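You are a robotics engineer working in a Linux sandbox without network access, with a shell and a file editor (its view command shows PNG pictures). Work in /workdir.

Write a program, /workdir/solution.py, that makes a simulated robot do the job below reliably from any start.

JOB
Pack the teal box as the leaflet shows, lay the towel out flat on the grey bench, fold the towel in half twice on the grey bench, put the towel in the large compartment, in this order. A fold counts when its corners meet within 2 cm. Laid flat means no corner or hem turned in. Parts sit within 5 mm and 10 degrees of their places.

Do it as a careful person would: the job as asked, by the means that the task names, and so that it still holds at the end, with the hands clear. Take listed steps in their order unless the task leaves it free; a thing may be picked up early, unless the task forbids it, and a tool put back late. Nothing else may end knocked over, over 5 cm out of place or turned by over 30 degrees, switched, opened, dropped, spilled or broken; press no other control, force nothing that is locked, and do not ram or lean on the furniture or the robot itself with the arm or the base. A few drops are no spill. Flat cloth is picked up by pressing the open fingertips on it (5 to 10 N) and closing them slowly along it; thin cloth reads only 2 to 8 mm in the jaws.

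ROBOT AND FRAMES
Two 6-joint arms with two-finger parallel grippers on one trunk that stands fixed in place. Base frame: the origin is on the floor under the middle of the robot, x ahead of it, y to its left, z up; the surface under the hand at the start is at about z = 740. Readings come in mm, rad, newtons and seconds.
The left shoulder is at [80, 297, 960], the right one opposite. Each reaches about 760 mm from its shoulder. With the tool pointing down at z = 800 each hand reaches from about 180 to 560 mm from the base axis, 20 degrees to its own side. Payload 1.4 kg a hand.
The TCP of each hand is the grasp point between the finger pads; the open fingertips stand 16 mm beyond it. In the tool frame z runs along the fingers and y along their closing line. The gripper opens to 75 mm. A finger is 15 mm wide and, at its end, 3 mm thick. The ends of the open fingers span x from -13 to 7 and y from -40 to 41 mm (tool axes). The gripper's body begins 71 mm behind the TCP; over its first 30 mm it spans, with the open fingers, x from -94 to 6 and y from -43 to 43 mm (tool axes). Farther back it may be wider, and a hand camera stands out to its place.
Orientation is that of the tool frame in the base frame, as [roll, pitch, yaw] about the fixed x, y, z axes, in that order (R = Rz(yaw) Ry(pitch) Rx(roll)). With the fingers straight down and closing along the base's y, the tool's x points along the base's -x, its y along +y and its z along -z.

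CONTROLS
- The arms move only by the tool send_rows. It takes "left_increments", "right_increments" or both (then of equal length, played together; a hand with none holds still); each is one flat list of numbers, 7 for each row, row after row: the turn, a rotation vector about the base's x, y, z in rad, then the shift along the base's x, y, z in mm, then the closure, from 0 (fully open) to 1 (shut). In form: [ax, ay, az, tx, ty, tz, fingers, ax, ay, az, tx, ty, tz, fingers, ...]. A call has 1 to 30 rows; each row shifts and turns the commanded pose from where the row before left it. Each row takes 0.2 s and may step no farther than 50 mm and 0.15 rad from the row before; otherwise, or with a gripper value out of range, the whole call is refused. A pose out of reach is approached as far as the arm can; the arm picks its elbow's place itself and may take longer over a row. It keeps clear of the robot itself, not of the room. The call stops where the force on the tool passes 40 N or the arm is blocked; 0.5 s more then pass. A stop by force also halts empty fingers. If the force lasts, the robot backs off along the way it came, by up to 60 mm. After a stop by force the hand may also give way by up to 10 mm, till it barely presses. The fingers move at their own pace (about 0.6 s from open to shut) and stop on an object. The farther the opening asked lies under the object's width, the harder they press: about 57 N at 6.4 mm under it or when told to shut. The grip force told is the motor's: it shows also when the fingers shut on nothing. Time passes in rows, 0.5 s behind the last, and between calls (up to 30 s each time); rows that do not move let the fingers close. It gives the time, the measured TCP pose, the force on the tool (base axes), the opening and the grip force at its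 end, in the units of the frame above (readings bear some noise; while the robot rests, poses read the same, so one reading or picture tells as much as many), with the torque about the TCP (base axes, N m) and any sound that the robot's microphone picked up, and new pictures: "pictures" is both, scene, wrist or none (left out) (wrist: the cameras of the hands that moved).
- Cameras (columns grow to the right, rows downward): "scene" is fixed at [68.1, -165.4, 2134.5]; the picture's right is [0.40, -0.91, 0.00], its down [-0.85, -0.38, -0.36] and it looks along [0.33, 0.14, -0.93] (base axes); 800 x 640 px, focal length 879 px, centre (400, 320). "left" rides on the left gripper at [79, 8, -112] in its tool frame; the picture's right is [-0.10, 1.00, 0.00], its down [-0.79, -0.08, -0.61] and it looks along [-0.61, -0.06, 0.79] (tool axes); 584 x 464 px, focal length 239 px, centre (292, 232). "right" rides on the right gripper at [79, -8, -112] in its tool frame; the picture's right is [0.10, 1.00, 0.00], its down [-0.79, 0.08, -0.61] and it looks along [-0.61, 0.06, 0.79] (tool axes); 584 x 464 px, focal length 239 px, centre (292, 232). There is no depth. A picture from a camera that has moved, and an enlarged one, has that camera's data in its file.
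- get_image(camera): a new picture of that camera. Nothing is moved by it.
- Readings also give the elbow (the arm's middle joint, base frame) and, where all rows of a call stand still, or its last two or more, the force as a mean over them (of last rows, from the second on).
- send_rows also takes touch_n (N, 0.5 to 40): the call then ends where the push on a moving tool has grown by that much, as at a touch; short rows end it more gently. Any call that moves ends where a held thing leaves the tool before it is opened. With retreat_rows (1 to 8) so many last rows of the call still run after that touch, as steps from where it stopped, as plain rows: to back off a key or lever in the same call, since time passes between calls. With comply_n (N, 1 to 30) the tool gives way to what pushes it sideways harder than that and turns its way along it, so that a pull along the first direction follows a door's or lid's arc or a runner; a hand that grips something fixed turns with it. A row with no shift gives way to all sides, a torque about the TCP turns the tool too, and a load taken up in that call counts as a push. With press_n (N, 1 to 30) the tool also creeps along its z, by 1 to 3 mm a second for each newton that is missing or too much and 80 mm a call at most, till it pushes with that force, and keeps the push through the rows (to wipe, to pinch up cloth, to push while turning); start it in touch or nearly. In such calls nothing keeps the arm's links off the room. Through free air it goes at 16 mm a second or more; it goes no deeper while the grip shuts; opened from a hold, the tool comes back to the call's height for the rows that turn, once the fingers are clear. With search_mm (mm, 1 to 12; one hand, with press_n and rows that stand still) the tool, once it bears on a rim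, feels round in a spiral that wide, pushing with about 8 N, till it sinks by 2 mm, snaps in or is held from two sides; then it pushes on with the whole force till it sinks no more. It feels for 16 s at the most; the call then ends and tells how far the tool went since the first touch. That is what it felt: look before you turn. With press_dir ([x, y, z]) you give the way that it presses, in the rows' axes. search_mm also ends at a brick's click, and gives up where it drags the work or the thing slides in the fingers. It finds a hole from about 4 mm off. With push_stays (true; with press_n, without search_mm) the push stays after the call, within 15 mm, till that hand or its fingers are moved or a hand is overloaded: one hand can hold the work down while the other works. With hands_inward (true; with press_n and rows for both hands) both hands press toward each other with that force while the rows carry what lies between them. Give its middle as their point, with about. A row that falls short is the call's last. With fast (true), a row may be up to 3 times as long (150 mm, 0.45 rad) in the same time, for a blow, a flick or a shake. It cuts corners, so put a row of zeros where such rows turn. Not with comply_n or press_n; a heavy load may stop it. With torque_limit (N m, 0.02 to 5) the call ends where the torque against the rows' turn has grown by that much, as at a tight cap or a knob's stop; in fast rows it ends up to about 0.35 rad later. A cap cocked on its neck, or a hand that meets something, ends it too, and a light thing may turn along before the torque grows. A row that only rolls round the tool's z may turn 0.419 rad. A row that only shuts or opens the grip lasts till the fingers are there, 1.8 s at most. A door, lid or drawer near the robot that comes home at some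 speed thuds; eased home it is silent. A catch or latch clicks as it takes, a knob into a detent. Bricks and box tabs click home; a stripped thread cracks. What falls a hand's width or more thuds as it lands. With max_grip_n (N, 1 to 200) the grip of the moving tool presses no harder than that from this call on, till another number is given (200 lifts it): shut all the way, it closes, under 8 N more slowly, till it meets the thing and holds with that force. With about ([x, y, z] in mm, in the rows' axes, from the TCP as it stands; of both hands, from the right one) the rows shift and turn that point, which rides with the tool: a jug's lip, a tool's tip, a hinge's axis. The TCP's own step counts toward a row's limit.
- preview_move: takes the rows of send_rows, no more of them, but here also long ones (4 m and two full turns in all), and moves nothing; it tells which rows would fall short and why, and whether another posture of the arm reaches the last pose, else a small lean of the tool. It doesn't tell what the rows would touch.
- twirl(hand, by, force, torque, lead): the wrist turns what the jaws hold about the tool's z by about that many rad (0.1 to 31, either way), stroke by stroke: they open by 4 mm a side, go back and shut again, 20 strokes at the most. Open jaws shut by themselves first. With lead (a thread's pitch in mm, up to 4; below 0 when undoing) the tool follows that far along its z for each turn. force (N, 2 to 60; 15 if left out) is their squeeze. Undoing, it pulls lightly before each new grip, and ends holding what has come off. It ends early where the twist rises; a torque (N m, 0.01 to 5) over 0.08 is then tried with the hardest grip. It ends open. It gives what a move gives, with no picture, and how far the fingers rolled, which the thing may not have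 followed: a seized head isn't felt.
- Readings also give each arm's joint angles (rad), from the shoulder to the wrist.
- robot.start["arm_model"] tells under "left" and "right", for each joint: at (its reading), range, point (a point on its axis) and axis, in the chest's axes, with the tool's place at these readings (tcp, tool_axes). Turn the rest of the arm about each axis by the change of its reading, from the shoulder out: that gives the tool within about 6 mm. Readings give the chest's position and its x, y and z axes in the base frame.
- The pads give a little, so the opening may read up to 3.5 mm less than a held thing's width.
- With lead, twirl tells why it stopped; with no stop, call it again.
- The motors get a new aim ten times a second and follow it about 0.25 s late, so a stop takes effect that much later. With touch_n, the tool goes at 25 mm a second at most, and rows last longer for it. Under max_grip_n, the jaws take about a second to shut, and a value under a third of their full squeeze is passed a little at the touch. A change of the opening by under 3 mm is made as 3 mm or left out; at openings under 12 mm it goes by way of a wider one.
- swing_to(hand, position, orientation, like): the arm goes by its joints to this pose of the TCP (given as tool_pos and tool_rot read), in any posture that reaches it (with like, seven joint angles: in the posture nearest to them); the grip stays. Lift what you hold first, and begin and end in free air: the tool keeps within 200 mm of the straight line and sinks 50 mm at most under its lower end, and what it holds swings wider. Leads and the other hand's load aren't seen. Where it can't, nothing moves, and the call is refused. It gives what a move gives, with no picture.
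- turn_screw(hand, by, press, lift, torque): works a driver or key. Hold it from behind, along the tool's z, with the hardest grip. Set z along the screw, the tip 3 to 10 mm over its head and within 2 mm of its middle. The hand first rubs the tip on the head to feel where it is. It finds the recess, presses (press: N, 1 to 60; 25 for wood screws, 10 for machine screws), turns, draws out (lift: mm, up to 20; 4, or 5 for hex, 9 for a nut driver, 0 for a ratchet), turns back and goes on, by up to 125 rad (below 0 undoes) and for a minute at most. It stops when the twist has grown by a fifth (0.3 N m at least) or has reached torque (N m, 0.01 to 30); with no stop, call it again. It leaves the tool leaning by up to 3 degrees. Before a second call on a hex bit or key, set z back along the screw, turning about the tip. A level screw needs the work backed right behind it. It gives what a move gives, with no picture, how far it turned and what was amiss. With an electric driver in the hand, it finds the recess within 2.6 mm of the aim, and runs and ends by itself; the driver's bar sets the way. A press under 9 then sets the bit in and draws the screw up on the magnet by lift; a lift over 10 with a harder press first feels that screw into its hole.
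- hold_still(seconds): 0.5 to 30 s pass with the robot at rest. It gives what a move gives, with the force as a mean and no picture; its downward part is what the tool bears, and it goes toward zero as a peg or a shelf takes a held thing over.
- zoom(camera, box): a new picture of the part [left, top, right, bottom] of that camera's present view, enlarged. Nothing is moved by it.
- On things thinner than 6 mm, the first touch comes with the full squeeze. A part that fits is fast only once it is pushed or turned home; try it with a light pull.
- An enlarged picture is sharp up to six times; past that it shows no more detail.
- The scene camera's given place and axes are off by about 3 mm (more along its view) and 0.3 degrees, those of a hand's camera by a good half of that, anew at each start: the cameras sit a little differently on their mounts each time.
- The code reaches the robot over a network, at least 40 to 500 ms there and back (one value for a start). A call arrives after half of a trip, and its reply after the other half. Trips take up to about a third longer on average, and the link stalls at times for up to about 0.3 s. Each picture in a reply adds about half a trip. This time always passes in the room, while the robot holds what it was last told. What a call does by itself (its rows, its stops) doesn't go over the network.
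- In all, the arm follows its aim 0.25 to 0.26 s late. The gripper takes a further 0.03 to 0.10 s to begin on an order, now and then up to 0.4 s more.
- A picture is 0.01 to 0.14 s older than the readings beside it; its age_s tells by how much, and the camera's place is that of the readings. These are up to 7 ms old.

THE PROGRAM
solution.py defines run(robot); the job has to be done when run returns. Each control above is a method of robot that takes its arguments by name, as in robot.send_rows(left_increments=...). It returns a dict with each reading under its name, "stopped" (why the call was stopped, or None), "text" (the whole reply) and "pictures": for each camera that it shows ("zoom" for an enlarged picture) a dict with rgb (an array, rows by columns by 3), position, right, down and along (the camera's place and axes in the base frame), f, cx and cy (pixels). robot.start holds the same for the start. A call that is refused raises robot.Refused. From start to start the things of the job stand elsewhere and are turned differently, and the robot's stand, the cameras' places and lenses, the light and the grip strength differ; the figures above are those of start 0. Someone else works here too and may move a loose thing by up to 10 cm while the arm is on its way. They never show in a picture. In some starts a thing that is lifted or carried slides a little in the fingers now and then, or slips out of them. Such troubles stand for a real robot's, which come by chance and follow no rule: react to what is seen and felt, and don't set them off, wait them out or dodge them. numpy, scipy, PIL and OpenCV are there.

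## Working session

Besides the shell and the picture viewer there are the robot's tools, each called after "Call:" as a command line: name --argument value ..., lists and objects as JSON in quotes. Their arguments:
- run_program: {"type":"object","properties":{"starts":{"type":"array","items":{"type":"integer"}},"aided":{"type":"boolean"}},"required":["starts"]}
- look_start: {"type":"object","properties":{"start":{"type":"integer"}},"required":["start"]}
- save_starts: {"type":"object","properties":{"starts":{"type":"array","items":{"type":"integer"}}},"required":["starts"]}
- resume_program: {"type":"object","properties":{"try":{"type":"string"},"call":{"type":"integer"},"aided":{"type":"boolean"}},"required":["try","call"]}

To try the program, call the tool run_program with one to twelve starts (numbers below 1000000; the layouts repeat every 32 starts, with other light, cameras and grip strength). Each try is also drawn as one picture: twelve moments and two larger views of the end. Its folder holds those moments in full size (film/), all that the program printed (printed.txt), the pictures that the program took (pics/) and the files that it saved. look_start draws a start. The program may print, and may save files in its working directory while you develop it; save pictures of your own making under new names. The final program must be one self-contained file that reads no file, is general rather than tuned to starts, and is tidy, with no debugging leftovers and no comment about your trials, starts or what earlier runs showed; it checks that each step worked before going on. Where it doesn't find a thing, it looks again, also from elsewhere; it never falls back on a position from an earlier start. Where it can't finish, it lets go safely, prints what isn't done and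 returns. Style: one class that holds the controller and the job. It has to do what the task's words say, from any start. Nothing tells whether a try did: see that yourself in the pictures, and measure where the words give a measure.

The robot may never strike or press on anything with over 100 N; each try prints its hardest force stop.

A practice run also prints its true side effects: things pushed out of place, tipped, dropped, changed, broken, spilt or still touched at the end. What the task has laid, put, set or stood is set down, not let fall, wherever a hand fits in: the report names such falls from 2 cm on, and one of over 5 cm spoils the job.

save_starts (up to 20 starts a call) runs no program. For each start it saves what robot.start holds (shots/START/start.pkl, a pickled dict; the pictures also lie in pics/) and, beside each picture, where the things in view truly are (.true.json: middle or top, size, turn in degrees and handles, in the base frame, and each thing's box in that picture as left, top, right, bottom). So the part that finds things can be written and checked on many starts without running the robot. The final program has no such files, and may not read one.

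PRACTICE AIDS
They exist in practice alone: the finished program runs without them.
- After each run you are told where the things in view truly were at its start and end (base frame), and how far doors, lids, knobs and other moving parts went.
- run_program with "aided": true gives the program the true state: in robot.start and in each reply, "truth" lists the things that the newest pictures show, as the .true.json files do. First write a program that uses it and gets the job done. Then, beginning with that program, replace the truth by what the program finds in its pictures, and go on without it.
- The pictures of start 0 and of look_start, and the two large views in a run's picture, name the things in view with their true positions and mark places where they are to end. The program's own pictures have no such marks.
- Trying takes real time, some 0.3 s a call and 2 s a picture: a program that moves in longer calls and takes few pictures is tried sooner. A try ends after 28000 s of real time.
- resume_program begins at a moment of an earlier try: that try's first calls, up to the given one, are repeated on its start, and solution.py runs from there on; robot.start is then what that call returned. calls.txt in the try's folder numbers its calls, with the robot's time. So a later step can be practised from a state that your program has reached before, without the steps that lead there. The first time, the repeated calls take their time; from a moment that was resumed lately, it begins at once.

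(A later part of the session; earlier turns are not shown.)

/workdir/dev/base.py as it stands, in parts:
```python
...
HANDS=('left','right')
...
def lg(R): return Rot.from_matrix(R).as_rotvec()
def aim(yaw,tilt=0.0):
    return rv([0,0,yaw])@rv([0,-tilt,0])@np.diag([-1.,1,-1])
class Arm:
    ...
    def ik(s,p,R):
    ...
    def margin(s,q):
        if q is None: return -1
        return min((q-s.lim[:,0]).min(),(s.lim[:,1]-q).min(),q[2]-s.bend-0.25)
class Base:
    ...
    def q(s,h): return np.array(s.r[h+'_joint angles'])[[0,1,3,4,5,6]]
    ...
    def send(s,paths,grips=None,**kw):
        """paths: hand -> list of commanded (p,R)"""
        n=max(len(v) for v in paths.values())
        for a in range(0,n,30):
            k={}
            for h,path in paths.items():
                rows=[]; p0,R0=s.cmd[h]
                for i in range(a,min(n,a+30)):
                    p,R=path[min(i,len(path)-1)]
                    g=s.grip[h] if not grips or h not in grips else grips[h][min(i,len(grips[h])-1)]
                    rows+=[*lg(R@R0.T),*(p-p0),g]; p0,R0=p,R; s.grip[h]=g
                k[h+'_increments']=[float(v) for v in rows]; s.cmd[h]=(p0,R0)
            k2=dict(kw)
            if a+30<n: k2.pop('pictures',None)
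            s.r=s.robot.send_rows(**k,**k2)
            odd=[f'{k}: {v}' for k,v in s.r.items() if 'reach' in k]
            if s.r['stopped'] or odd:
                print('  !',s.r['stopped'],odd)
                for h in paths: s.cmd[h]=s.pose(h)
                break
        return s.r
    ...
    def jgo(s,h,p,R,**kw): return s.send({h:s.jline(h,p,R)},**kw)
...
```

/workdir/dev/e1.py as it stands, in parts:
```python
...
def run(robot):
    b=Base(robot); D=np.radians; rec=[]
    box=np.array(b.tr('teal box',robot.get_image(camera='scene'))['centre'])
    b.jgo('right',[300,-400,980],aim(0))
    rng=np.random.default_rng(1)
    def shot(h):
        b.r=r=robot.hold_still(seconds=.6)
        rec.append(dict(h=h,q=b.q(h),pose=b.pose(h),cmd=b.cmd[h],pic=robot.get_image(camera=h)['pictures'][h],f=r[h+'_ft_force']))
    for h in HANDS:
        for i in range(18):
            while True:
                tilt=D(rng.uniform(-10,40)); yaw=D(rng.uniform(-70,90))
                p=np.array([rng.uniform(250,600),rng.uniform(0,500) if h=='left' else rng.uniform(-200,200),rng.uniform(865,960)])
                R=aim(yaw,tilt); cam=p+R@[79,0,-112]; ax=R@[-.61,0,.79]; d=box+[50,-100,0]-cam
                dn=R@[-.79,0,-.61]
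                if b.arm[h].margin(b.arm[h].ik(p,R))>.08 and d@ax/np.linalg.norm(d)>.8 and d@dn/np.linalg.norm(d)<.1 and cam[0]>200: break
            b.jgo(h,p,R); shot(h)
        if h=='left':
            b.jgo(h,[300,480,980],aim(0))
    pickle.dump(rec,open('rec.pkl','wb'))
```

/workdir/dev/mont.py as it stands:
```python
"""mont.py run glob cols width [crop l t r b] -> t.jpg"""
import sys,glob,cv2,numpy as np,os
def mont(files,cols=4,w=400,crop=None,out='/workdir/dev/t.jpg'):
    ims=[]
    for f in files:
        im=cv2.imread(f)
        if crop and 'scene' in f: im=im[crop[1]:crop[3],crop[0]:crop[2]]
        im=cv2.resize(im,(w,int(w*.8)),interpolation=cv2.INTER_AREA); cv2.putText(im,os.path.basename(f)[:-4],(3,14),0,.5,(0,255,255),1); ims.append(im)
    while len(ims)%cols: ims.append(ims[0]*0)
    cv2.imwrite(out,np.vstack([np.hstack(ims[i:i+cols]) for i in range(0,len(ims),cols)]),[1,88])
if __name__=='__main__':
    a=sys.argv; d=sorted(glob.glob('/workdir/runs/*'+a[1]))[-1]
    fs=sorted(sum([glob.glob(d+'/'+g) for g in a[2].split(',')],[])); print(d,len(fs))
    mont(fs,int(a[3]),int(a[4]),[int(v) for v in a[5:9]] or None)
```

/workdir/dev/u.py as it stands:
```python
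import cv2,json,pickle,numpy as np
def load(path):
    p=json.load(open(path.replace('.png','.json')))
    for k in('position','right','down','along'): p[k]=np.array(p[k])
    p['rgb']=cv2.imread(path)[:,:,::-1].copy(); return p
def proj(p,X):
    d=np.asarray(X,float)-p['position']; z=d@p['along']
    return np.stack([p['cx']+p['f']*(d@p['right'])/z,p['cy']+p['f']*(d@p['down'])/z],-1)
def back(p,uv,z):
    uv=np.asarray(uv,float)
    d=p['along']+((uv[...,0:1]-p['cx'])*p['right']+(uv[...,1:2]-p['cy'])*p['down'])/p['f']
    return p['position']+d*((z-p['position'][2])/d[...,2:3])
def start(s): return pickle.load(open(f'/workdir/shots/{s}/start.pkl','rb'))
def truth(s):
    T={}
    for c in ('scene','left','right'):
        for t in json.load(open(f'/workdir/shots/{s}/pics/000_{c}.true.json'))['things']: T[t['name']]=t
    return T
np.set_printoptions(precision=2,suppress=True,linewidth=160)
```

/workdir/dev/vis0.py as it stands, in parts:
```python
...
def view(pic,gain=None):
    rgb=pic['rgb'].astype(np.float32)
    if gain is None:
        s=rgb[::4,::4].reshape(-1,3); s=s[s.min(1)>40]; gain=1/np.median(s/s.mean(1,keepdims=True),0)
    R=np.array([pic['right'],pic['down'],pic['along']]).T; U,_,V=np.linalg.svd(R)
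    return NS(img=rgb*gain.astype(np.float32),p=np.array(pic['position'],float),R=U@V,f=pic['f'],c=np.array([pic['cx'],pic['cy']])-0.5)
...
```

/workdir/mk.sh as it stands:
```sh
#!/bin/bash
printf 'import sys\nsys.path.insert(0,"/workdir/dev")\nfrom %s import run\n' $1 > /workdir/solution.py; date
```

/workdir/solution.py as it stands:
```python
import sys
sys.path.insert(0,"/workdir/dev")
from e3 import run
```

View /workdir/dev/t.jpg

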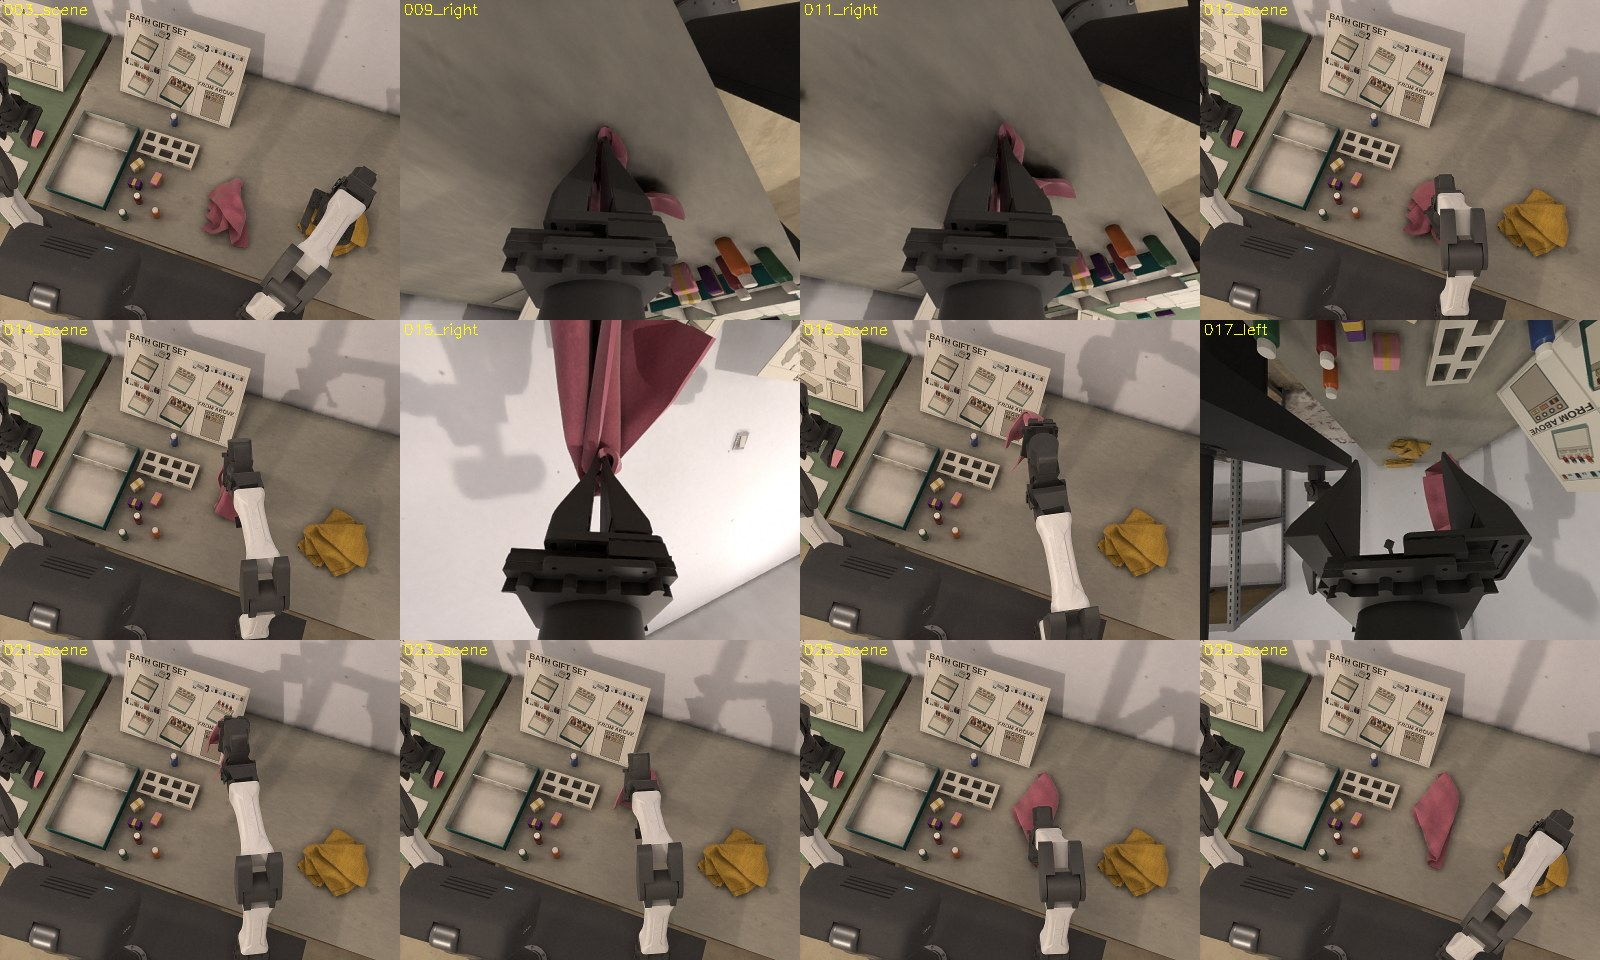

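```bash
cd /workdir/dev; grep '!' ../runs/008_start7/printed.txt; cat ../runs/008_start7/calls.txt | sed -n 5,12p; python3 - <<'E'
from u import *
from base import rv
ims=[]
import re
for s in range(32):
    p=start(s)['pictures']['scene']; T=truth(s); b=T.get('teal box',{'centre':[490,330,758]})['centre']
    # plane of the leaflet, leaning back
    u,v=np.meshgrid(np.linspace(260,-260,390),np.linspace(170,-170,255))
    X=np.stack([b[0]+350+v*.42,b[1]-165+u,873+v*.91],-1); uv=proj(p,X).astype(np.float32)
    im=cv2.remap(p['rgb'],uv[...,0],uv[...,1],cv2.INTER_CUBIC)[110:,60:260,::-1]
    im=cv2.resize(np.clip(im*1.4,0,255).astype(np.uint8),None,fx=1,fy=1); cv2.putText(im,str(s),(3,14),0,.5,(0,255,255),1); ims.append(im)
cv2.imwrite('t.png',np.vstack([np.hstack(ims[i:i+8]) for i in range(0,32,8)]))
p=start(30)['pictures']['scene']; q=start(9)['pictures']['scene']
def tri(obs):
    A=0;B=0
    for p,uv in obs:
        d=back(p,uv,0)-p['position']; d/=np.linalg.norm(d); M=np.eye(3)-np.outer(d,d); A=A+M; B=B+M@p['position']
    return np.linalg.solve(A,B)
print('plate top front left',tri([(p,(557,413)),(q,(561,436)),(start(10)['pictures']['scene'],(513,575)),(start(31)['pictures']['scene'],(228,150))]))
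print('plate bottom front left',tri([(p,(553,452)),(q,(553,465))]))
print(back(start(2)['pictures']['scene'],(400,480),900),back(start(31)['pictures']['scene'],(470,635),900))
E
```

```text
  ! stopped in row 1 (right hand): the force on the tool changed by as much as was asked; the commanded pose now lies on the row's line, as far along as the tool got []
5 7.2 s send_rows
6 8.2 s send_rows
7 10.3 s send_rows
8 17.3 s send_rows
9 18.6 s send_rows
10 18.7 s get_image
11 20.8 s send_rows
12 20.9 s get_image
plate top front left [162.8  437.38 847.23]
plate bottom front left [171.31 472.58 836.3 ]
[174.01 138.02 900.  ] [ 189.79 -283.55  900.  ]
```

View /workdir/dev/t.png

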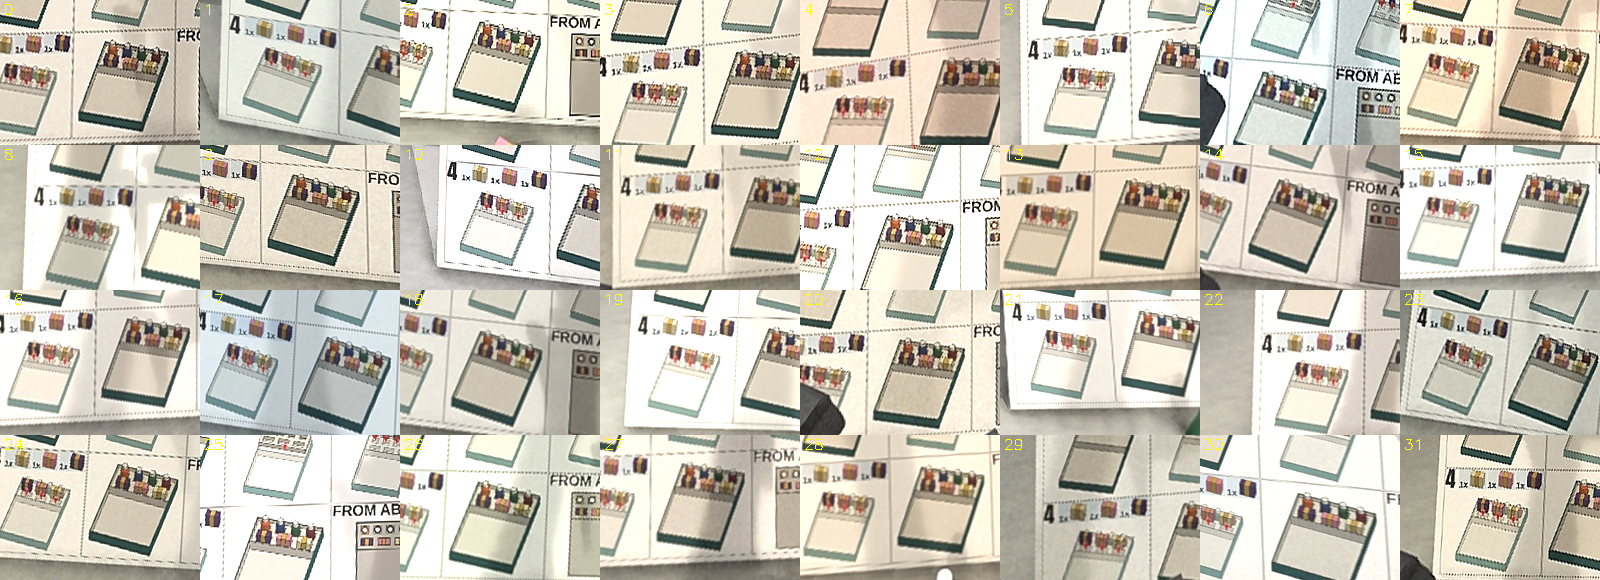

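```bash
cd /workdir/dev; python3 - <<'E'
from u import *
P=lambda s:start(s)['pictures']['scene']
def tri(obs):
    A=0;B=0
    for p,uv in obs:
        d=back(p,uv,0)-p['position']; d/=np.linalg.norm(d); M=np.eye(3)-np.outer(d,d); A=A+M; B=B+M@p['position']
    X=np.linalg.solve(A,B); return X,[proj(p,X)-uv for p,uv in obs]
print(tri([(P(30),(557,413)),(P(9),(561,436)),(P(31),(228,150))]))
print(tri([(P(30),(557,413)),(P(9),(561,436)),(P(1),(648,541))]))
print(tri([(P(30),(553,452)),(P(9),(553,465)),(P(1),(645,570))]))
print(tri([(P(30),(495,155)),(P(9),(565,100)),(P(1),(578,128))]))
E
cat > e4.py <<'E'
from base import *
def run(robot):
    b=Base(robot); D=np.radians
    b.jgo('right',[300,-400,980],aim(0))
    b.jgo('left',[330,330,980],aim(0)); robot.get_image(camera='scene')
    robot.zoom(camera='scene',box=[330,310,480,430])
    robot.zoom(camera='scene',box=[440,310,590,430])
    h='left'
    for yaw,tilt in[(0,0),(0,-20),(0,-35),(-90,0),(-90,25),(-110,25),(-130,25),(-130,40),(90,0),(60,0),(-60,-15),(-45,-25)]:
        R=aim(D(yaw),D(tilt)); out=[]
        for x in(260,230,200,172):
            p=np.array([x,244,786.]); m=b.arm[h].margin(b.arm[h].ik(p,R))
            if m<0: out.append(f'{x}:ik'); continue
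            p0,R0=b.cmd[h]; a=np.array([330,244,900.]); c=np.array([x+40,244,830.])
            r=robot.preview_move(left_increments=[*lg(R@R0.T),*(a-p0),.4,0,0,0,*(c-a),.4,0,0,0,*(p-c),.4])
            out.append(f"{x}:{r['text'][:150]}")
        print(yaw,tilt,out)
E
/workdir/mk.sh e4
```

```text
(array([161.33, 431.73, 846.98]), [array([-4.17,  3.42]), array([ 6.77, -1.94]), array([ 1.9 , -1.47])])
(array([164.53, 418.18, 834.57]), [array([-10.63,   4.36]), array([ 2.32, -5.93]), array([9.76, 5.02])])
(array([164.39, 433.85, 795.28]), [array([-8.42,  3.37]), array([ 4.34, -7.2 ]), array([4.91, 7.31])])
(array([ 169.78, -409.94,  861.53]), [array([-9.46,  1.51]), array([ 4.8, -4.4]), array([5.61, 3.93])])
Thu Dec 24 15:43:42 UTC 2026
```

Call:
run_program --starts '[30]'

```text
start 30: the program ran to its end; ended at 7 s after 45 calls; force stops 0; side effects: none; picture: runs/009_start30/film.png
truly, at the start (base frame, mm): foam inlay middle [498.0, 170.0, 750.0], turned -88.0 degrees; orange lotion bottle middle [176.0, 182.0, 772.0], turned -73.0 degrees; blue lotion bottle middle [398.0, 187.0, 772.0], turned -164.0 degrees; green lotion bottle middle [369.0, 237.0, 772.0], turned 70.0 degrees; red lotion bottle middle [312.0, 273.0, 772.0], turned -176.0 degrees; purple wrapped soap middle [304.0, 175.0, 762.0], turned -91.0 degrees; pink wrapped soap middle [237.0, 261.0, 762.0], turned 90.0 degrees; cream wrapped soap middle [174.0, 242.0, 762.0], turned -158.0 degrees; towel middle [290.0, -27.0, 762.0], its own corners [[270.0, 46.0, 762.0], [332.0, -18.0, 742.0], [307.0, 50.0, 743.0], [195.0, -127.0, 743.0]], 24% lying open; grey bench top [495.0, -180.0, 740.0], turned -90.0 degrees; large compartment top [292.0, 430.0, 744.0], turned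 -90.0 degrees; yellow t-shirt middle [397.0, -390.0, 762.0], its own corners (two of the hem, then the upper outer ends) [[346.0, -413.0, 743.0], [401.0, -384.0, 742.0], [429.0, -452.0, 741.0], [353.0, -275.0, 741.0]], the middle of its top edge [442.0, -355.0, 742.0], 22% lying open; teal box middle [340.0, 430.0, 758.0], turned -90.0 degrees; gift box leaflet middle [682.0, 336.0, 873.0], turned -97.0 degrees
truly, at the end (base frame, mm): foam inlay middle [498.0, 170.0, 750.0], turned -88.0 degrees; orange lotion bottle middle [176.0, 182.0, 772.0], turned -73.0 degrees; blue lotion bottle middle [398.0, 187.0, 772.0], turned -164.0 degrees; green lotion bottle middle [369.0, 237.0, 772.0], turned 70.0 degrees; red lotion bottle middle [312.0, 273.0, 772.0], turned -176.0 degrees; purple wrapped soap middle [304.0, 175.0, 762.0], turned -91.0 degrees; pink wrapped soap middle [237.0, 261.0, 762.0], turned 90.0 degrees; cream wrapped soap middle [174.0, 242.0, 762.0], turned -158.0 degrees; towel middle [290.0, -27.0, 762.0], its own corners [[270.0, 46.0, 762.0], [332.0, -18.0, 742.0], [307.0, 50.0, 743.0], [195.0, -127.0, 743.0]], 24% lying open; grey bench top [495.0, -180.0, 740.0], turned -90.0 degrees; large compartment top [292.0, 430.0, 744.0], turned -90.0 degrees; yellow t-shirt middle [397.0, -390.0, 762.0], its own corners (two of the hem, then the upper outer ends) [[346.0, -413.0, 743.0], [401.0, -384.0, 742.0], [429.0, -452.0, 741.0], [353.0, -275.0, 741.0]], the middle of its top edge [442.0, -355.0, 742.0], 22% lying open; teal box middle [340.0, 430.0, 758.0], turned -90.0 degrees; gift box leaflet middle [682.0, 336.0, 873.0], turned -97.0 degrees; pink sample box middle [345.0, 655.0, 748.0], turned 0.0 degrees; folded yellow t-shirt middle [340.0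, -795.0, 771.0], turned -89.0 degrees
the arm would meet the robot's body; short by 63.0 mm and 0.0 rad; no clear posture reaches the last pose fr"]
-90 25 ['260:every row is in reach', '230:every row is in reach', "200:left hand would fall short: row 3 (row 3: the arm would meet the robot's body; short by 37.0 mm and 0.0 rad; no clear posture reaches the last pose fr", "172:left hand would fall short: row 2, 3 (row 2: the arm would meet the robot's body; short by 4.0 mm and 0.0 rad; no clear posture reaches the last pose "]
-110 25 ['260:every row is in reach', "230:left hand would fall short: row 3 (row 3: the arm would meet the robot's body; short by 6.0 mm and 0.0 rad; no clear posture reaches the last pose fro", "200:left hand would fall short: row 3 (row 3: the arm would meet the robot's body; short by 36.0 mm and 0.0 rad; no clear posture reaches the last pose fr", "172:left hand would fall short: row 2, 3 (row 2: the arm would meet the robot's body; short by 6.0 mm and 0.0 rad; no clear posture reaches the last pose "]
-130 25 ['260:ik', '230:ik', '200:ik', '172:ik']
-130 40 ['260:ik', '230:ik', '200:ik', '172:ik']
90 0 ['260:every row is in reach', '230:every row is in reach', "200:left hand would fall short: row 3 (row 3: the arm would meet the robot's body; short by 35.0 mm and 0.0 rad; no clear posture reaches the last pose fr", "172:left hand would fall short: row 3 (row 3: the arm would meet the robot's body; short by 63.0 mm and 0.0 rad; no clear posture reaches the last pose fr"]
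60 0 ['260:every row is in reach', '230:every row is in reach', "200:left hand would fall short: row 3 (row 3: the arm would meet the robot's body; short by 28.0 mm and 0.0 rad; no clear posture reaches the last pose fr", "172:left hand would fall short: row 3 (row 3: the arm would meet the robot's body; short by 59.0 mm and 0.0 rad; no clear posture reaches the last pose fr"]
-60 -15 ['260:every row is in reach', '230:every row is in reach', "200:left hand would fall short: row 3 (row 3: the arm would meet the robot's body; short by 22.0 mm and 0.0 rad; no clear posture reaches the last pose fr", "172:left hand would fall short: row 3 (row 3: the arm would meet the robot's body; short by 54.0 mm and 0.0 rad; no clear posture reaches the last pose fr"]
-45 -25 ['260:every row is in reach', '230:every row is in reach', '200:every row is in reach', "172:left hand would fall short: row 3 (row 3: the arm would meet the robot's body; short by 44.0 mm and 0.0 rad; no clear posture reaches the last pose fr"]
```

```bash
cd /workdir/dev; cat $(ls -d ../runs/* | tail -1)/printed.txt | sed 's/left hand would fall short//g' | cut -c1-520; python3 mont.py start30 'pics/*zoom.png' 2 800
```

```text
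0 0 ['260:every row is in reach', '230:every row is in reach', '200:every row is in reach', "172:: row 3 (row 3: the arm would meet the robot's body; short by 61.0 mm and 0.0 rad; no clear posture reaches the last pose fr"]
0 -20 ['260:every row is in reach', '230:every row is in reach', '200:every row is in reach', '172:every row is in reach']
0 -35 ['260:: row 1 (row 1: joint 4 at its end (1 is at the shoulder); short by 32.0 mm and 0.175 rad; another posture of the arm reache', '230:: row 1 (row 1: joint 4 at its end (1 is at the shoulder); short by 32.0 mm and 0.175 rad; another posture of the arm reache', '200:: row 1 (row 1: joint 4 at its end (1 is at the shoulder); short by 32.0 mm and 0.175 rad; another posture of the arm reache', '172:: row 1 (row 1: joint 4 at its end (1 is at the shoulder); short by 32.0 mm and 0.175 rad; another posture of th
-90 0 ['260:every row is in reach', '230:every row is in reach', "200:: row 3 (row 3: the arm would meet the robot's body; short by 35.0 mm and 0.0 rad; no clear posture reaches the last pose fr", "172:: row 3 (row 3: the arm would meet the robot's body; short by 63.0 mm and 0.0 rad; no clear posture reaches the last pose fr"]
-90 25 ['260:every row is in reach', '230:every row is in reach', "200:: row 3 (row 3: the arm would meet the robot's body; short by 37.0 mm and 0.0 rad; no clear posture reaches the last pose fr", "172:: row 2, 3 (row 2: the arm would meet the robot's body; short by 4.0 mm and 0.0 rad; no clear posture reaches the last pose "]
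-110 25 ['260:every row is in reach', "230:: row 3 (row 3: the arm would meet the robot's body; short by 6.0 mm and 0.0 rad; no clear posture reaches the last pose fro", "200:: row 3 (row 3: the arm would meet the robot's body; short by 36.0 mm and 0.0 rad; no clear posture reaches the last pose fr", "172:: row 2, 3 (row 2: the arm would meet the robot's body; short by 6.0 mm and 0.0 rad; no clear posture reaches the last pose "]
-130 25 ['260:ik', '230:ik', '200:ik', '172:ik']
-130 40 ['260:ik', '230:ik', '200:ik', '172:ik']
90 0 ['260:every row is in reach', '230:every row is in reach', "200:: row 3 (row 3: the arm would meet the robot's body; short by 35.0 mm and 0.0 rad; no clear posture reaches the last pose fr", "172:: row 3 (row 3: the arm would meet the robot's body; short by 63.0 mm and 0.0 rad; no clear posture reaches the last pose fr"]
60 0 ['260:every row is in reach', '230:every row is in reach', "200:: row 3 (row 3: the arm would meet the robot's body; short by 28.0 mm and 0.0 rad; no clear posture reaches the last pose fr", "172:: row 3 (row 3: the arm would meet the robot's body; short by 59.0 mm and 0.0 rad; no clear posture reaches the last pose fr"]
-60 -15 ['260:every row is in reach', '230:every row is in reach', "200:: row 3 (row 3: the arm would meet the robot's body; short by 22.0 mm and 0.0 rad; no clear posture reaches the last pose fr", "172:: row 3 (row 3: the arm would meet the robot's body; short by 54.0 mm and 0.0 rad; no clear posture reaches the last pose fr"]
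-45 -25 ['260:every row is in reach', '230:every row is in reach', '200:every row is in reach', "172:: row 3 (row 3: the arm would meet the robot's body; short by 44.0 mm and 0.0 rad; no clear posture reaches the last pose fr"]
/workdir/runs/009_start30 2
```

View /workdir/dev/t.jpg

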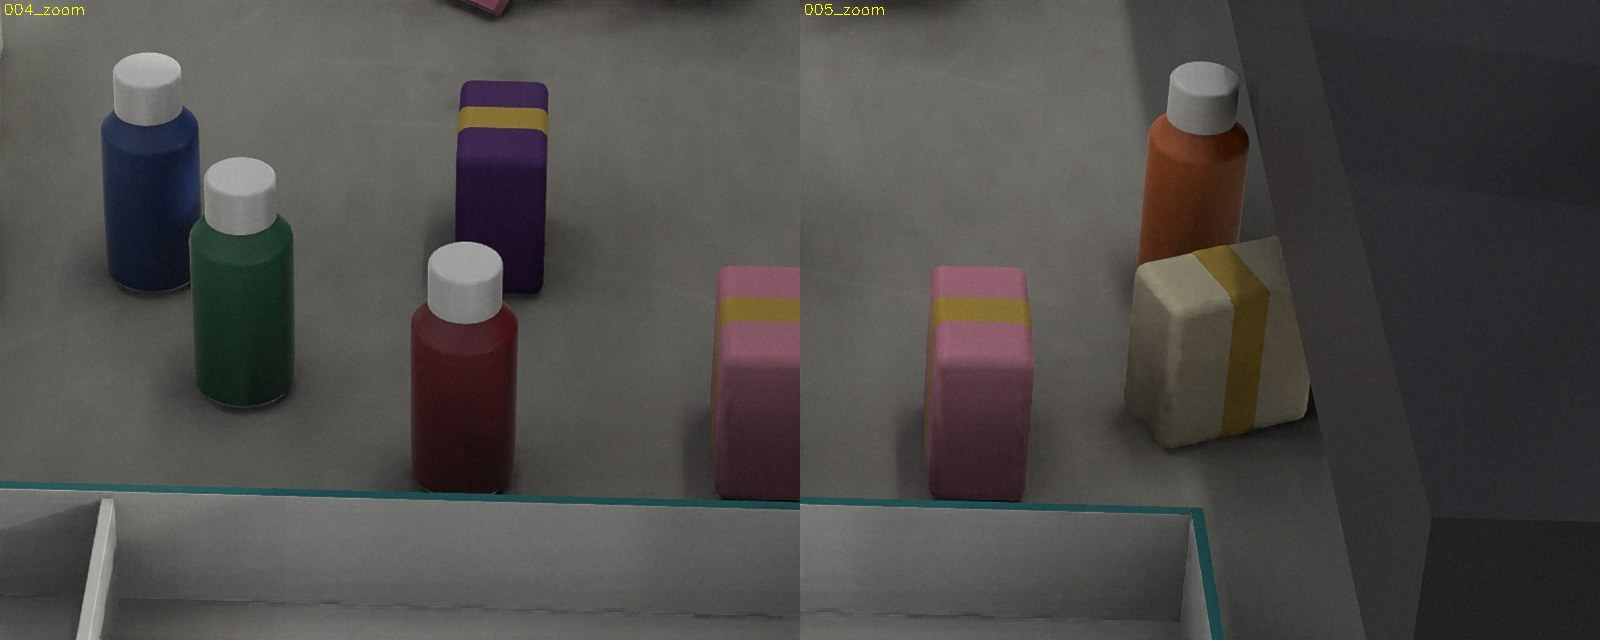

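```bash
cd /workdir/dev; python3 - <<'E'
from u import *
from vis0 import view
from base import rv
import collections
D=collections.defaultdict(list)
for s in range(32):
    S=start(s); T=truth(s)
    for cam in('scene','left','right'):
        p=S['pictures'][cam]; v=view(p); I=cv2.GaussianBlur(v.img,(0,0),.6)
        bench=np.median(I.mean(2)[I.min(2)>40])
        for t in json.load(open(f'../shots/{s}/pics/000_{cam}.true.json'))['things']:
            if 'box' not in t or not any(k in t['name'] for k in('bottle','soap','towel','teal','t-shirt')): continue
            l,u,r,b=t['box']; q=I[max(u,0):b,max(l,0):r].reshape(-1,3)+4
            if len(q)<150: continue
            L=np.log(q); a=L[:,0]-L[:,1]; c=L[:,2]-L[:,1]; sat=np.hypot(a,c)
            m=sat>max(.12,np.percentile(sat,70))
            if 'cream' in t['name']: m=(sat>.13)&(sat<.5)
            if 'teal' in t['name']: m=(a<-.4)&(c>-.2)&(c<.3)
            if m.sum()<20: continue
            D[t['name'],cam=='scene'].append([np.median(a[m]),np.median(c[m]),np.median(q[m].mean(1))/bench])
            if 'cream' in t['name'] and (sat>.7).sum()>15: m=sat>.7; D['band',cam=='scene'].append([np.median(a[m]),np.median(c[m]),np.median(q[m].mean(1))/bench])
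for k in sorted(D):
    a=np.array(D[k]); print(k,len(a),np.percentile(a,[10,50,90],axis=0).T.round(2).tolist())
E
```

```text
('band', False) 47 [[-0.85, 0.16, 0.19], [-0.72, -0.7, 0.02], [0.28, 0.8, 1.08]]
('band', True) 22 [[0.16, 0.17, 0.19], [-0.72, -0.7, -0.69], [0.59, 1.04, 1.1]]
('blue lotion bottle', False) 48 [[-0.28, -0.22, -0.16], [0.37, 0.45, 0.51], [0.37, 0.45, 0.55]]
('blue lotion bottle', True) 30 [[-0.27, -0.16, -0.11], [0.32, 0.39, 0.49], [0.39, 0.48, 0.58]]
('cream wrapped soap', False) 62 [[0.06, 0.06, 0.08], [-0.17, -0.15, -0.14], [0.71, 0.84, 1.14]]
('cream wrapped soap', True) 31 [[0.06, 0.07, 0.08], [-0.19, -0.16, -0.15], [0.71, 0.89, 1.08]]
('green lotion bottle', False) 50 [[-0.53, -0.42, -0.31], [-0.26, -0.23, -0.17], [0.35, 0.43, 0.5]]
('green lotion bottle', True) 32 [[-0.54, -0.32, -0.25], [-0.26, -0.19, -0.16], [0.36, 0.45, 0.52]]
('orange lotion bottle', False) 59 [[0.5, 0.58, 0.61], [-0.55, -0.49, -0.34], [0.51, 0.6, 0.76]]
('orange lotion bottle', True) 32 [[0.46, 0.5, 0.61], [-0.56, -0.35, -0.27], [0.52, 0.6, 0.74]]
('pink wrapped soap', False) 54 [[0.26, 0.39, 0.41], [0.05, 0.14, 0.16], [0.6, 0.83, 1.11]]
('pink wrapped soap', True) 32 [[0.35, 0.38, 0.4], [0.06, 0.14, 0.15], [0.64, 1.0, 1.15]]
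('purple wrapped soap', False) 61 [[0.36, 0.4, 0.46], [0.63, 0.67, 0.71], [0.32, 0.5, 0.66]]
('purple wrapped soap', True) 31 [[0.36, 0.38, 0.43], [0.62, 0.64, 0.68], [0.36, 0.6, 0.66]]
('red lotion bottle', False) 61 [[0.51, 0.64, 0.74], [0.04, 0.07, 0.09], [0.35, 0.41, 0.52]]
('red lotion bottle', True) 31 [[0.35, 0.48, 0.76], [0.02, 0.05, 0.12], [0.38, 0.44, 0.55]]
('teal box', False) 60 [[-0.96, -0.79, -0.61], [0.05, 0.06, 0.06], [0.27, 0.35, 0.59]]
('teal box', True) 31 [[-0.85, -0.77, -0.56], [0.04, 0.05, 0.06], [0.29, 0.33, 0.59]]
('towel', False) 63 [[0.47, 0.49, 0.51], [0.19, 0.21, 0.22], [0.74, 0.83, 0.9]]
('towel', True) 32 [[0.29, 0.47, 0.5], [0.13, 0.19, 0.21], [0.74, 0.83, 0.91]]
('yellow t-shirt', False) 13 [[0.21, 0.22, 0.23], [-0.76, -0.73, -0.68], [0.76, 0.8, 0.87]]
('yellow t-shirt', True) 8 [[0.21, 0.23, 0.23], [-0.78, -0.76, -0.69], [0.72, 0.78, 0.84]]
```

```bash
cd /workdir/dev; python3 - <<'E'
from base import *
from u import *
for s in(4,6,7):
    R=pickle.load(open(f'../runs/007_start{s}/rec.pkl','rb'))
    for h in HANDS:
        a=Arm(start(s)['arm_model'][h],np.array([0,0,960.])); C=[r for r in R if r['h']==h]
        qc=np.array([a.ik(*r['cmd']) for r in C]); q=np.array([r['q'] for r in C]); e=np.degrees(qc-q)[1:]; d=np.degrees(np.diff(qc,axis=0))
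        up=np.ma.array(e,mask=d<3); dn=np.ma.array(e,mask=d>-3)
        print(s,h[0],'up',up.mean(0).data,'dn',dn.mean(0).data,'sd',((up.std(0)+dn.std(0))/2).data)
        # true start error
E
```

```text
4 l up [0.09 1.19 0.83 0.89 0.96 0.75] dn [-0.11 -1.08 -1.23 -1.02 -0.85 -0.63] sd [0.25 0.32 0.49 0.33 0.13 0.22]
4 r up [0.03 1.25 0.25 0.98 0.67 0.62] dn [-0.19 -1.31 -0.97 -0.51 -1.   -0.91] sd [0.34 0.54 0.83 0.55 0.16 0.19]
6 l up [0.33 1.15 0.79 0.92 0.77 0.75] dn [-0.42 -1.54 -1.17 -0.72 -0.89 -0.71] sd [0.13 0.26 0.3  0.22 0.16 0.09]
6 r up [-0.07  1.22  0.58  0.83  0.86  0.69] dn [ 0.01 -1.55 -0.73 -1.01 -1.09 -0.95] sd [0.23 0.32 0.75 0.26 0.13 0.15]
7 l up [0.25 1.17 0.72 0.83 0.85 0.7 ] dn [-0.33 -1.21 -1.02 -0.6  -0.8  -0.91] sd [0.26 0.26 0.41 0.29 0.16 0.15]
7 r up [0.08 1.24 1.07 0.65 0.65 0.6 ] dn [ 0.01 -1.71 -1.14 -1.08 -0.98 -0.66] sd [0.21 0.34 0.36 0.29 0.16 0.16]
```

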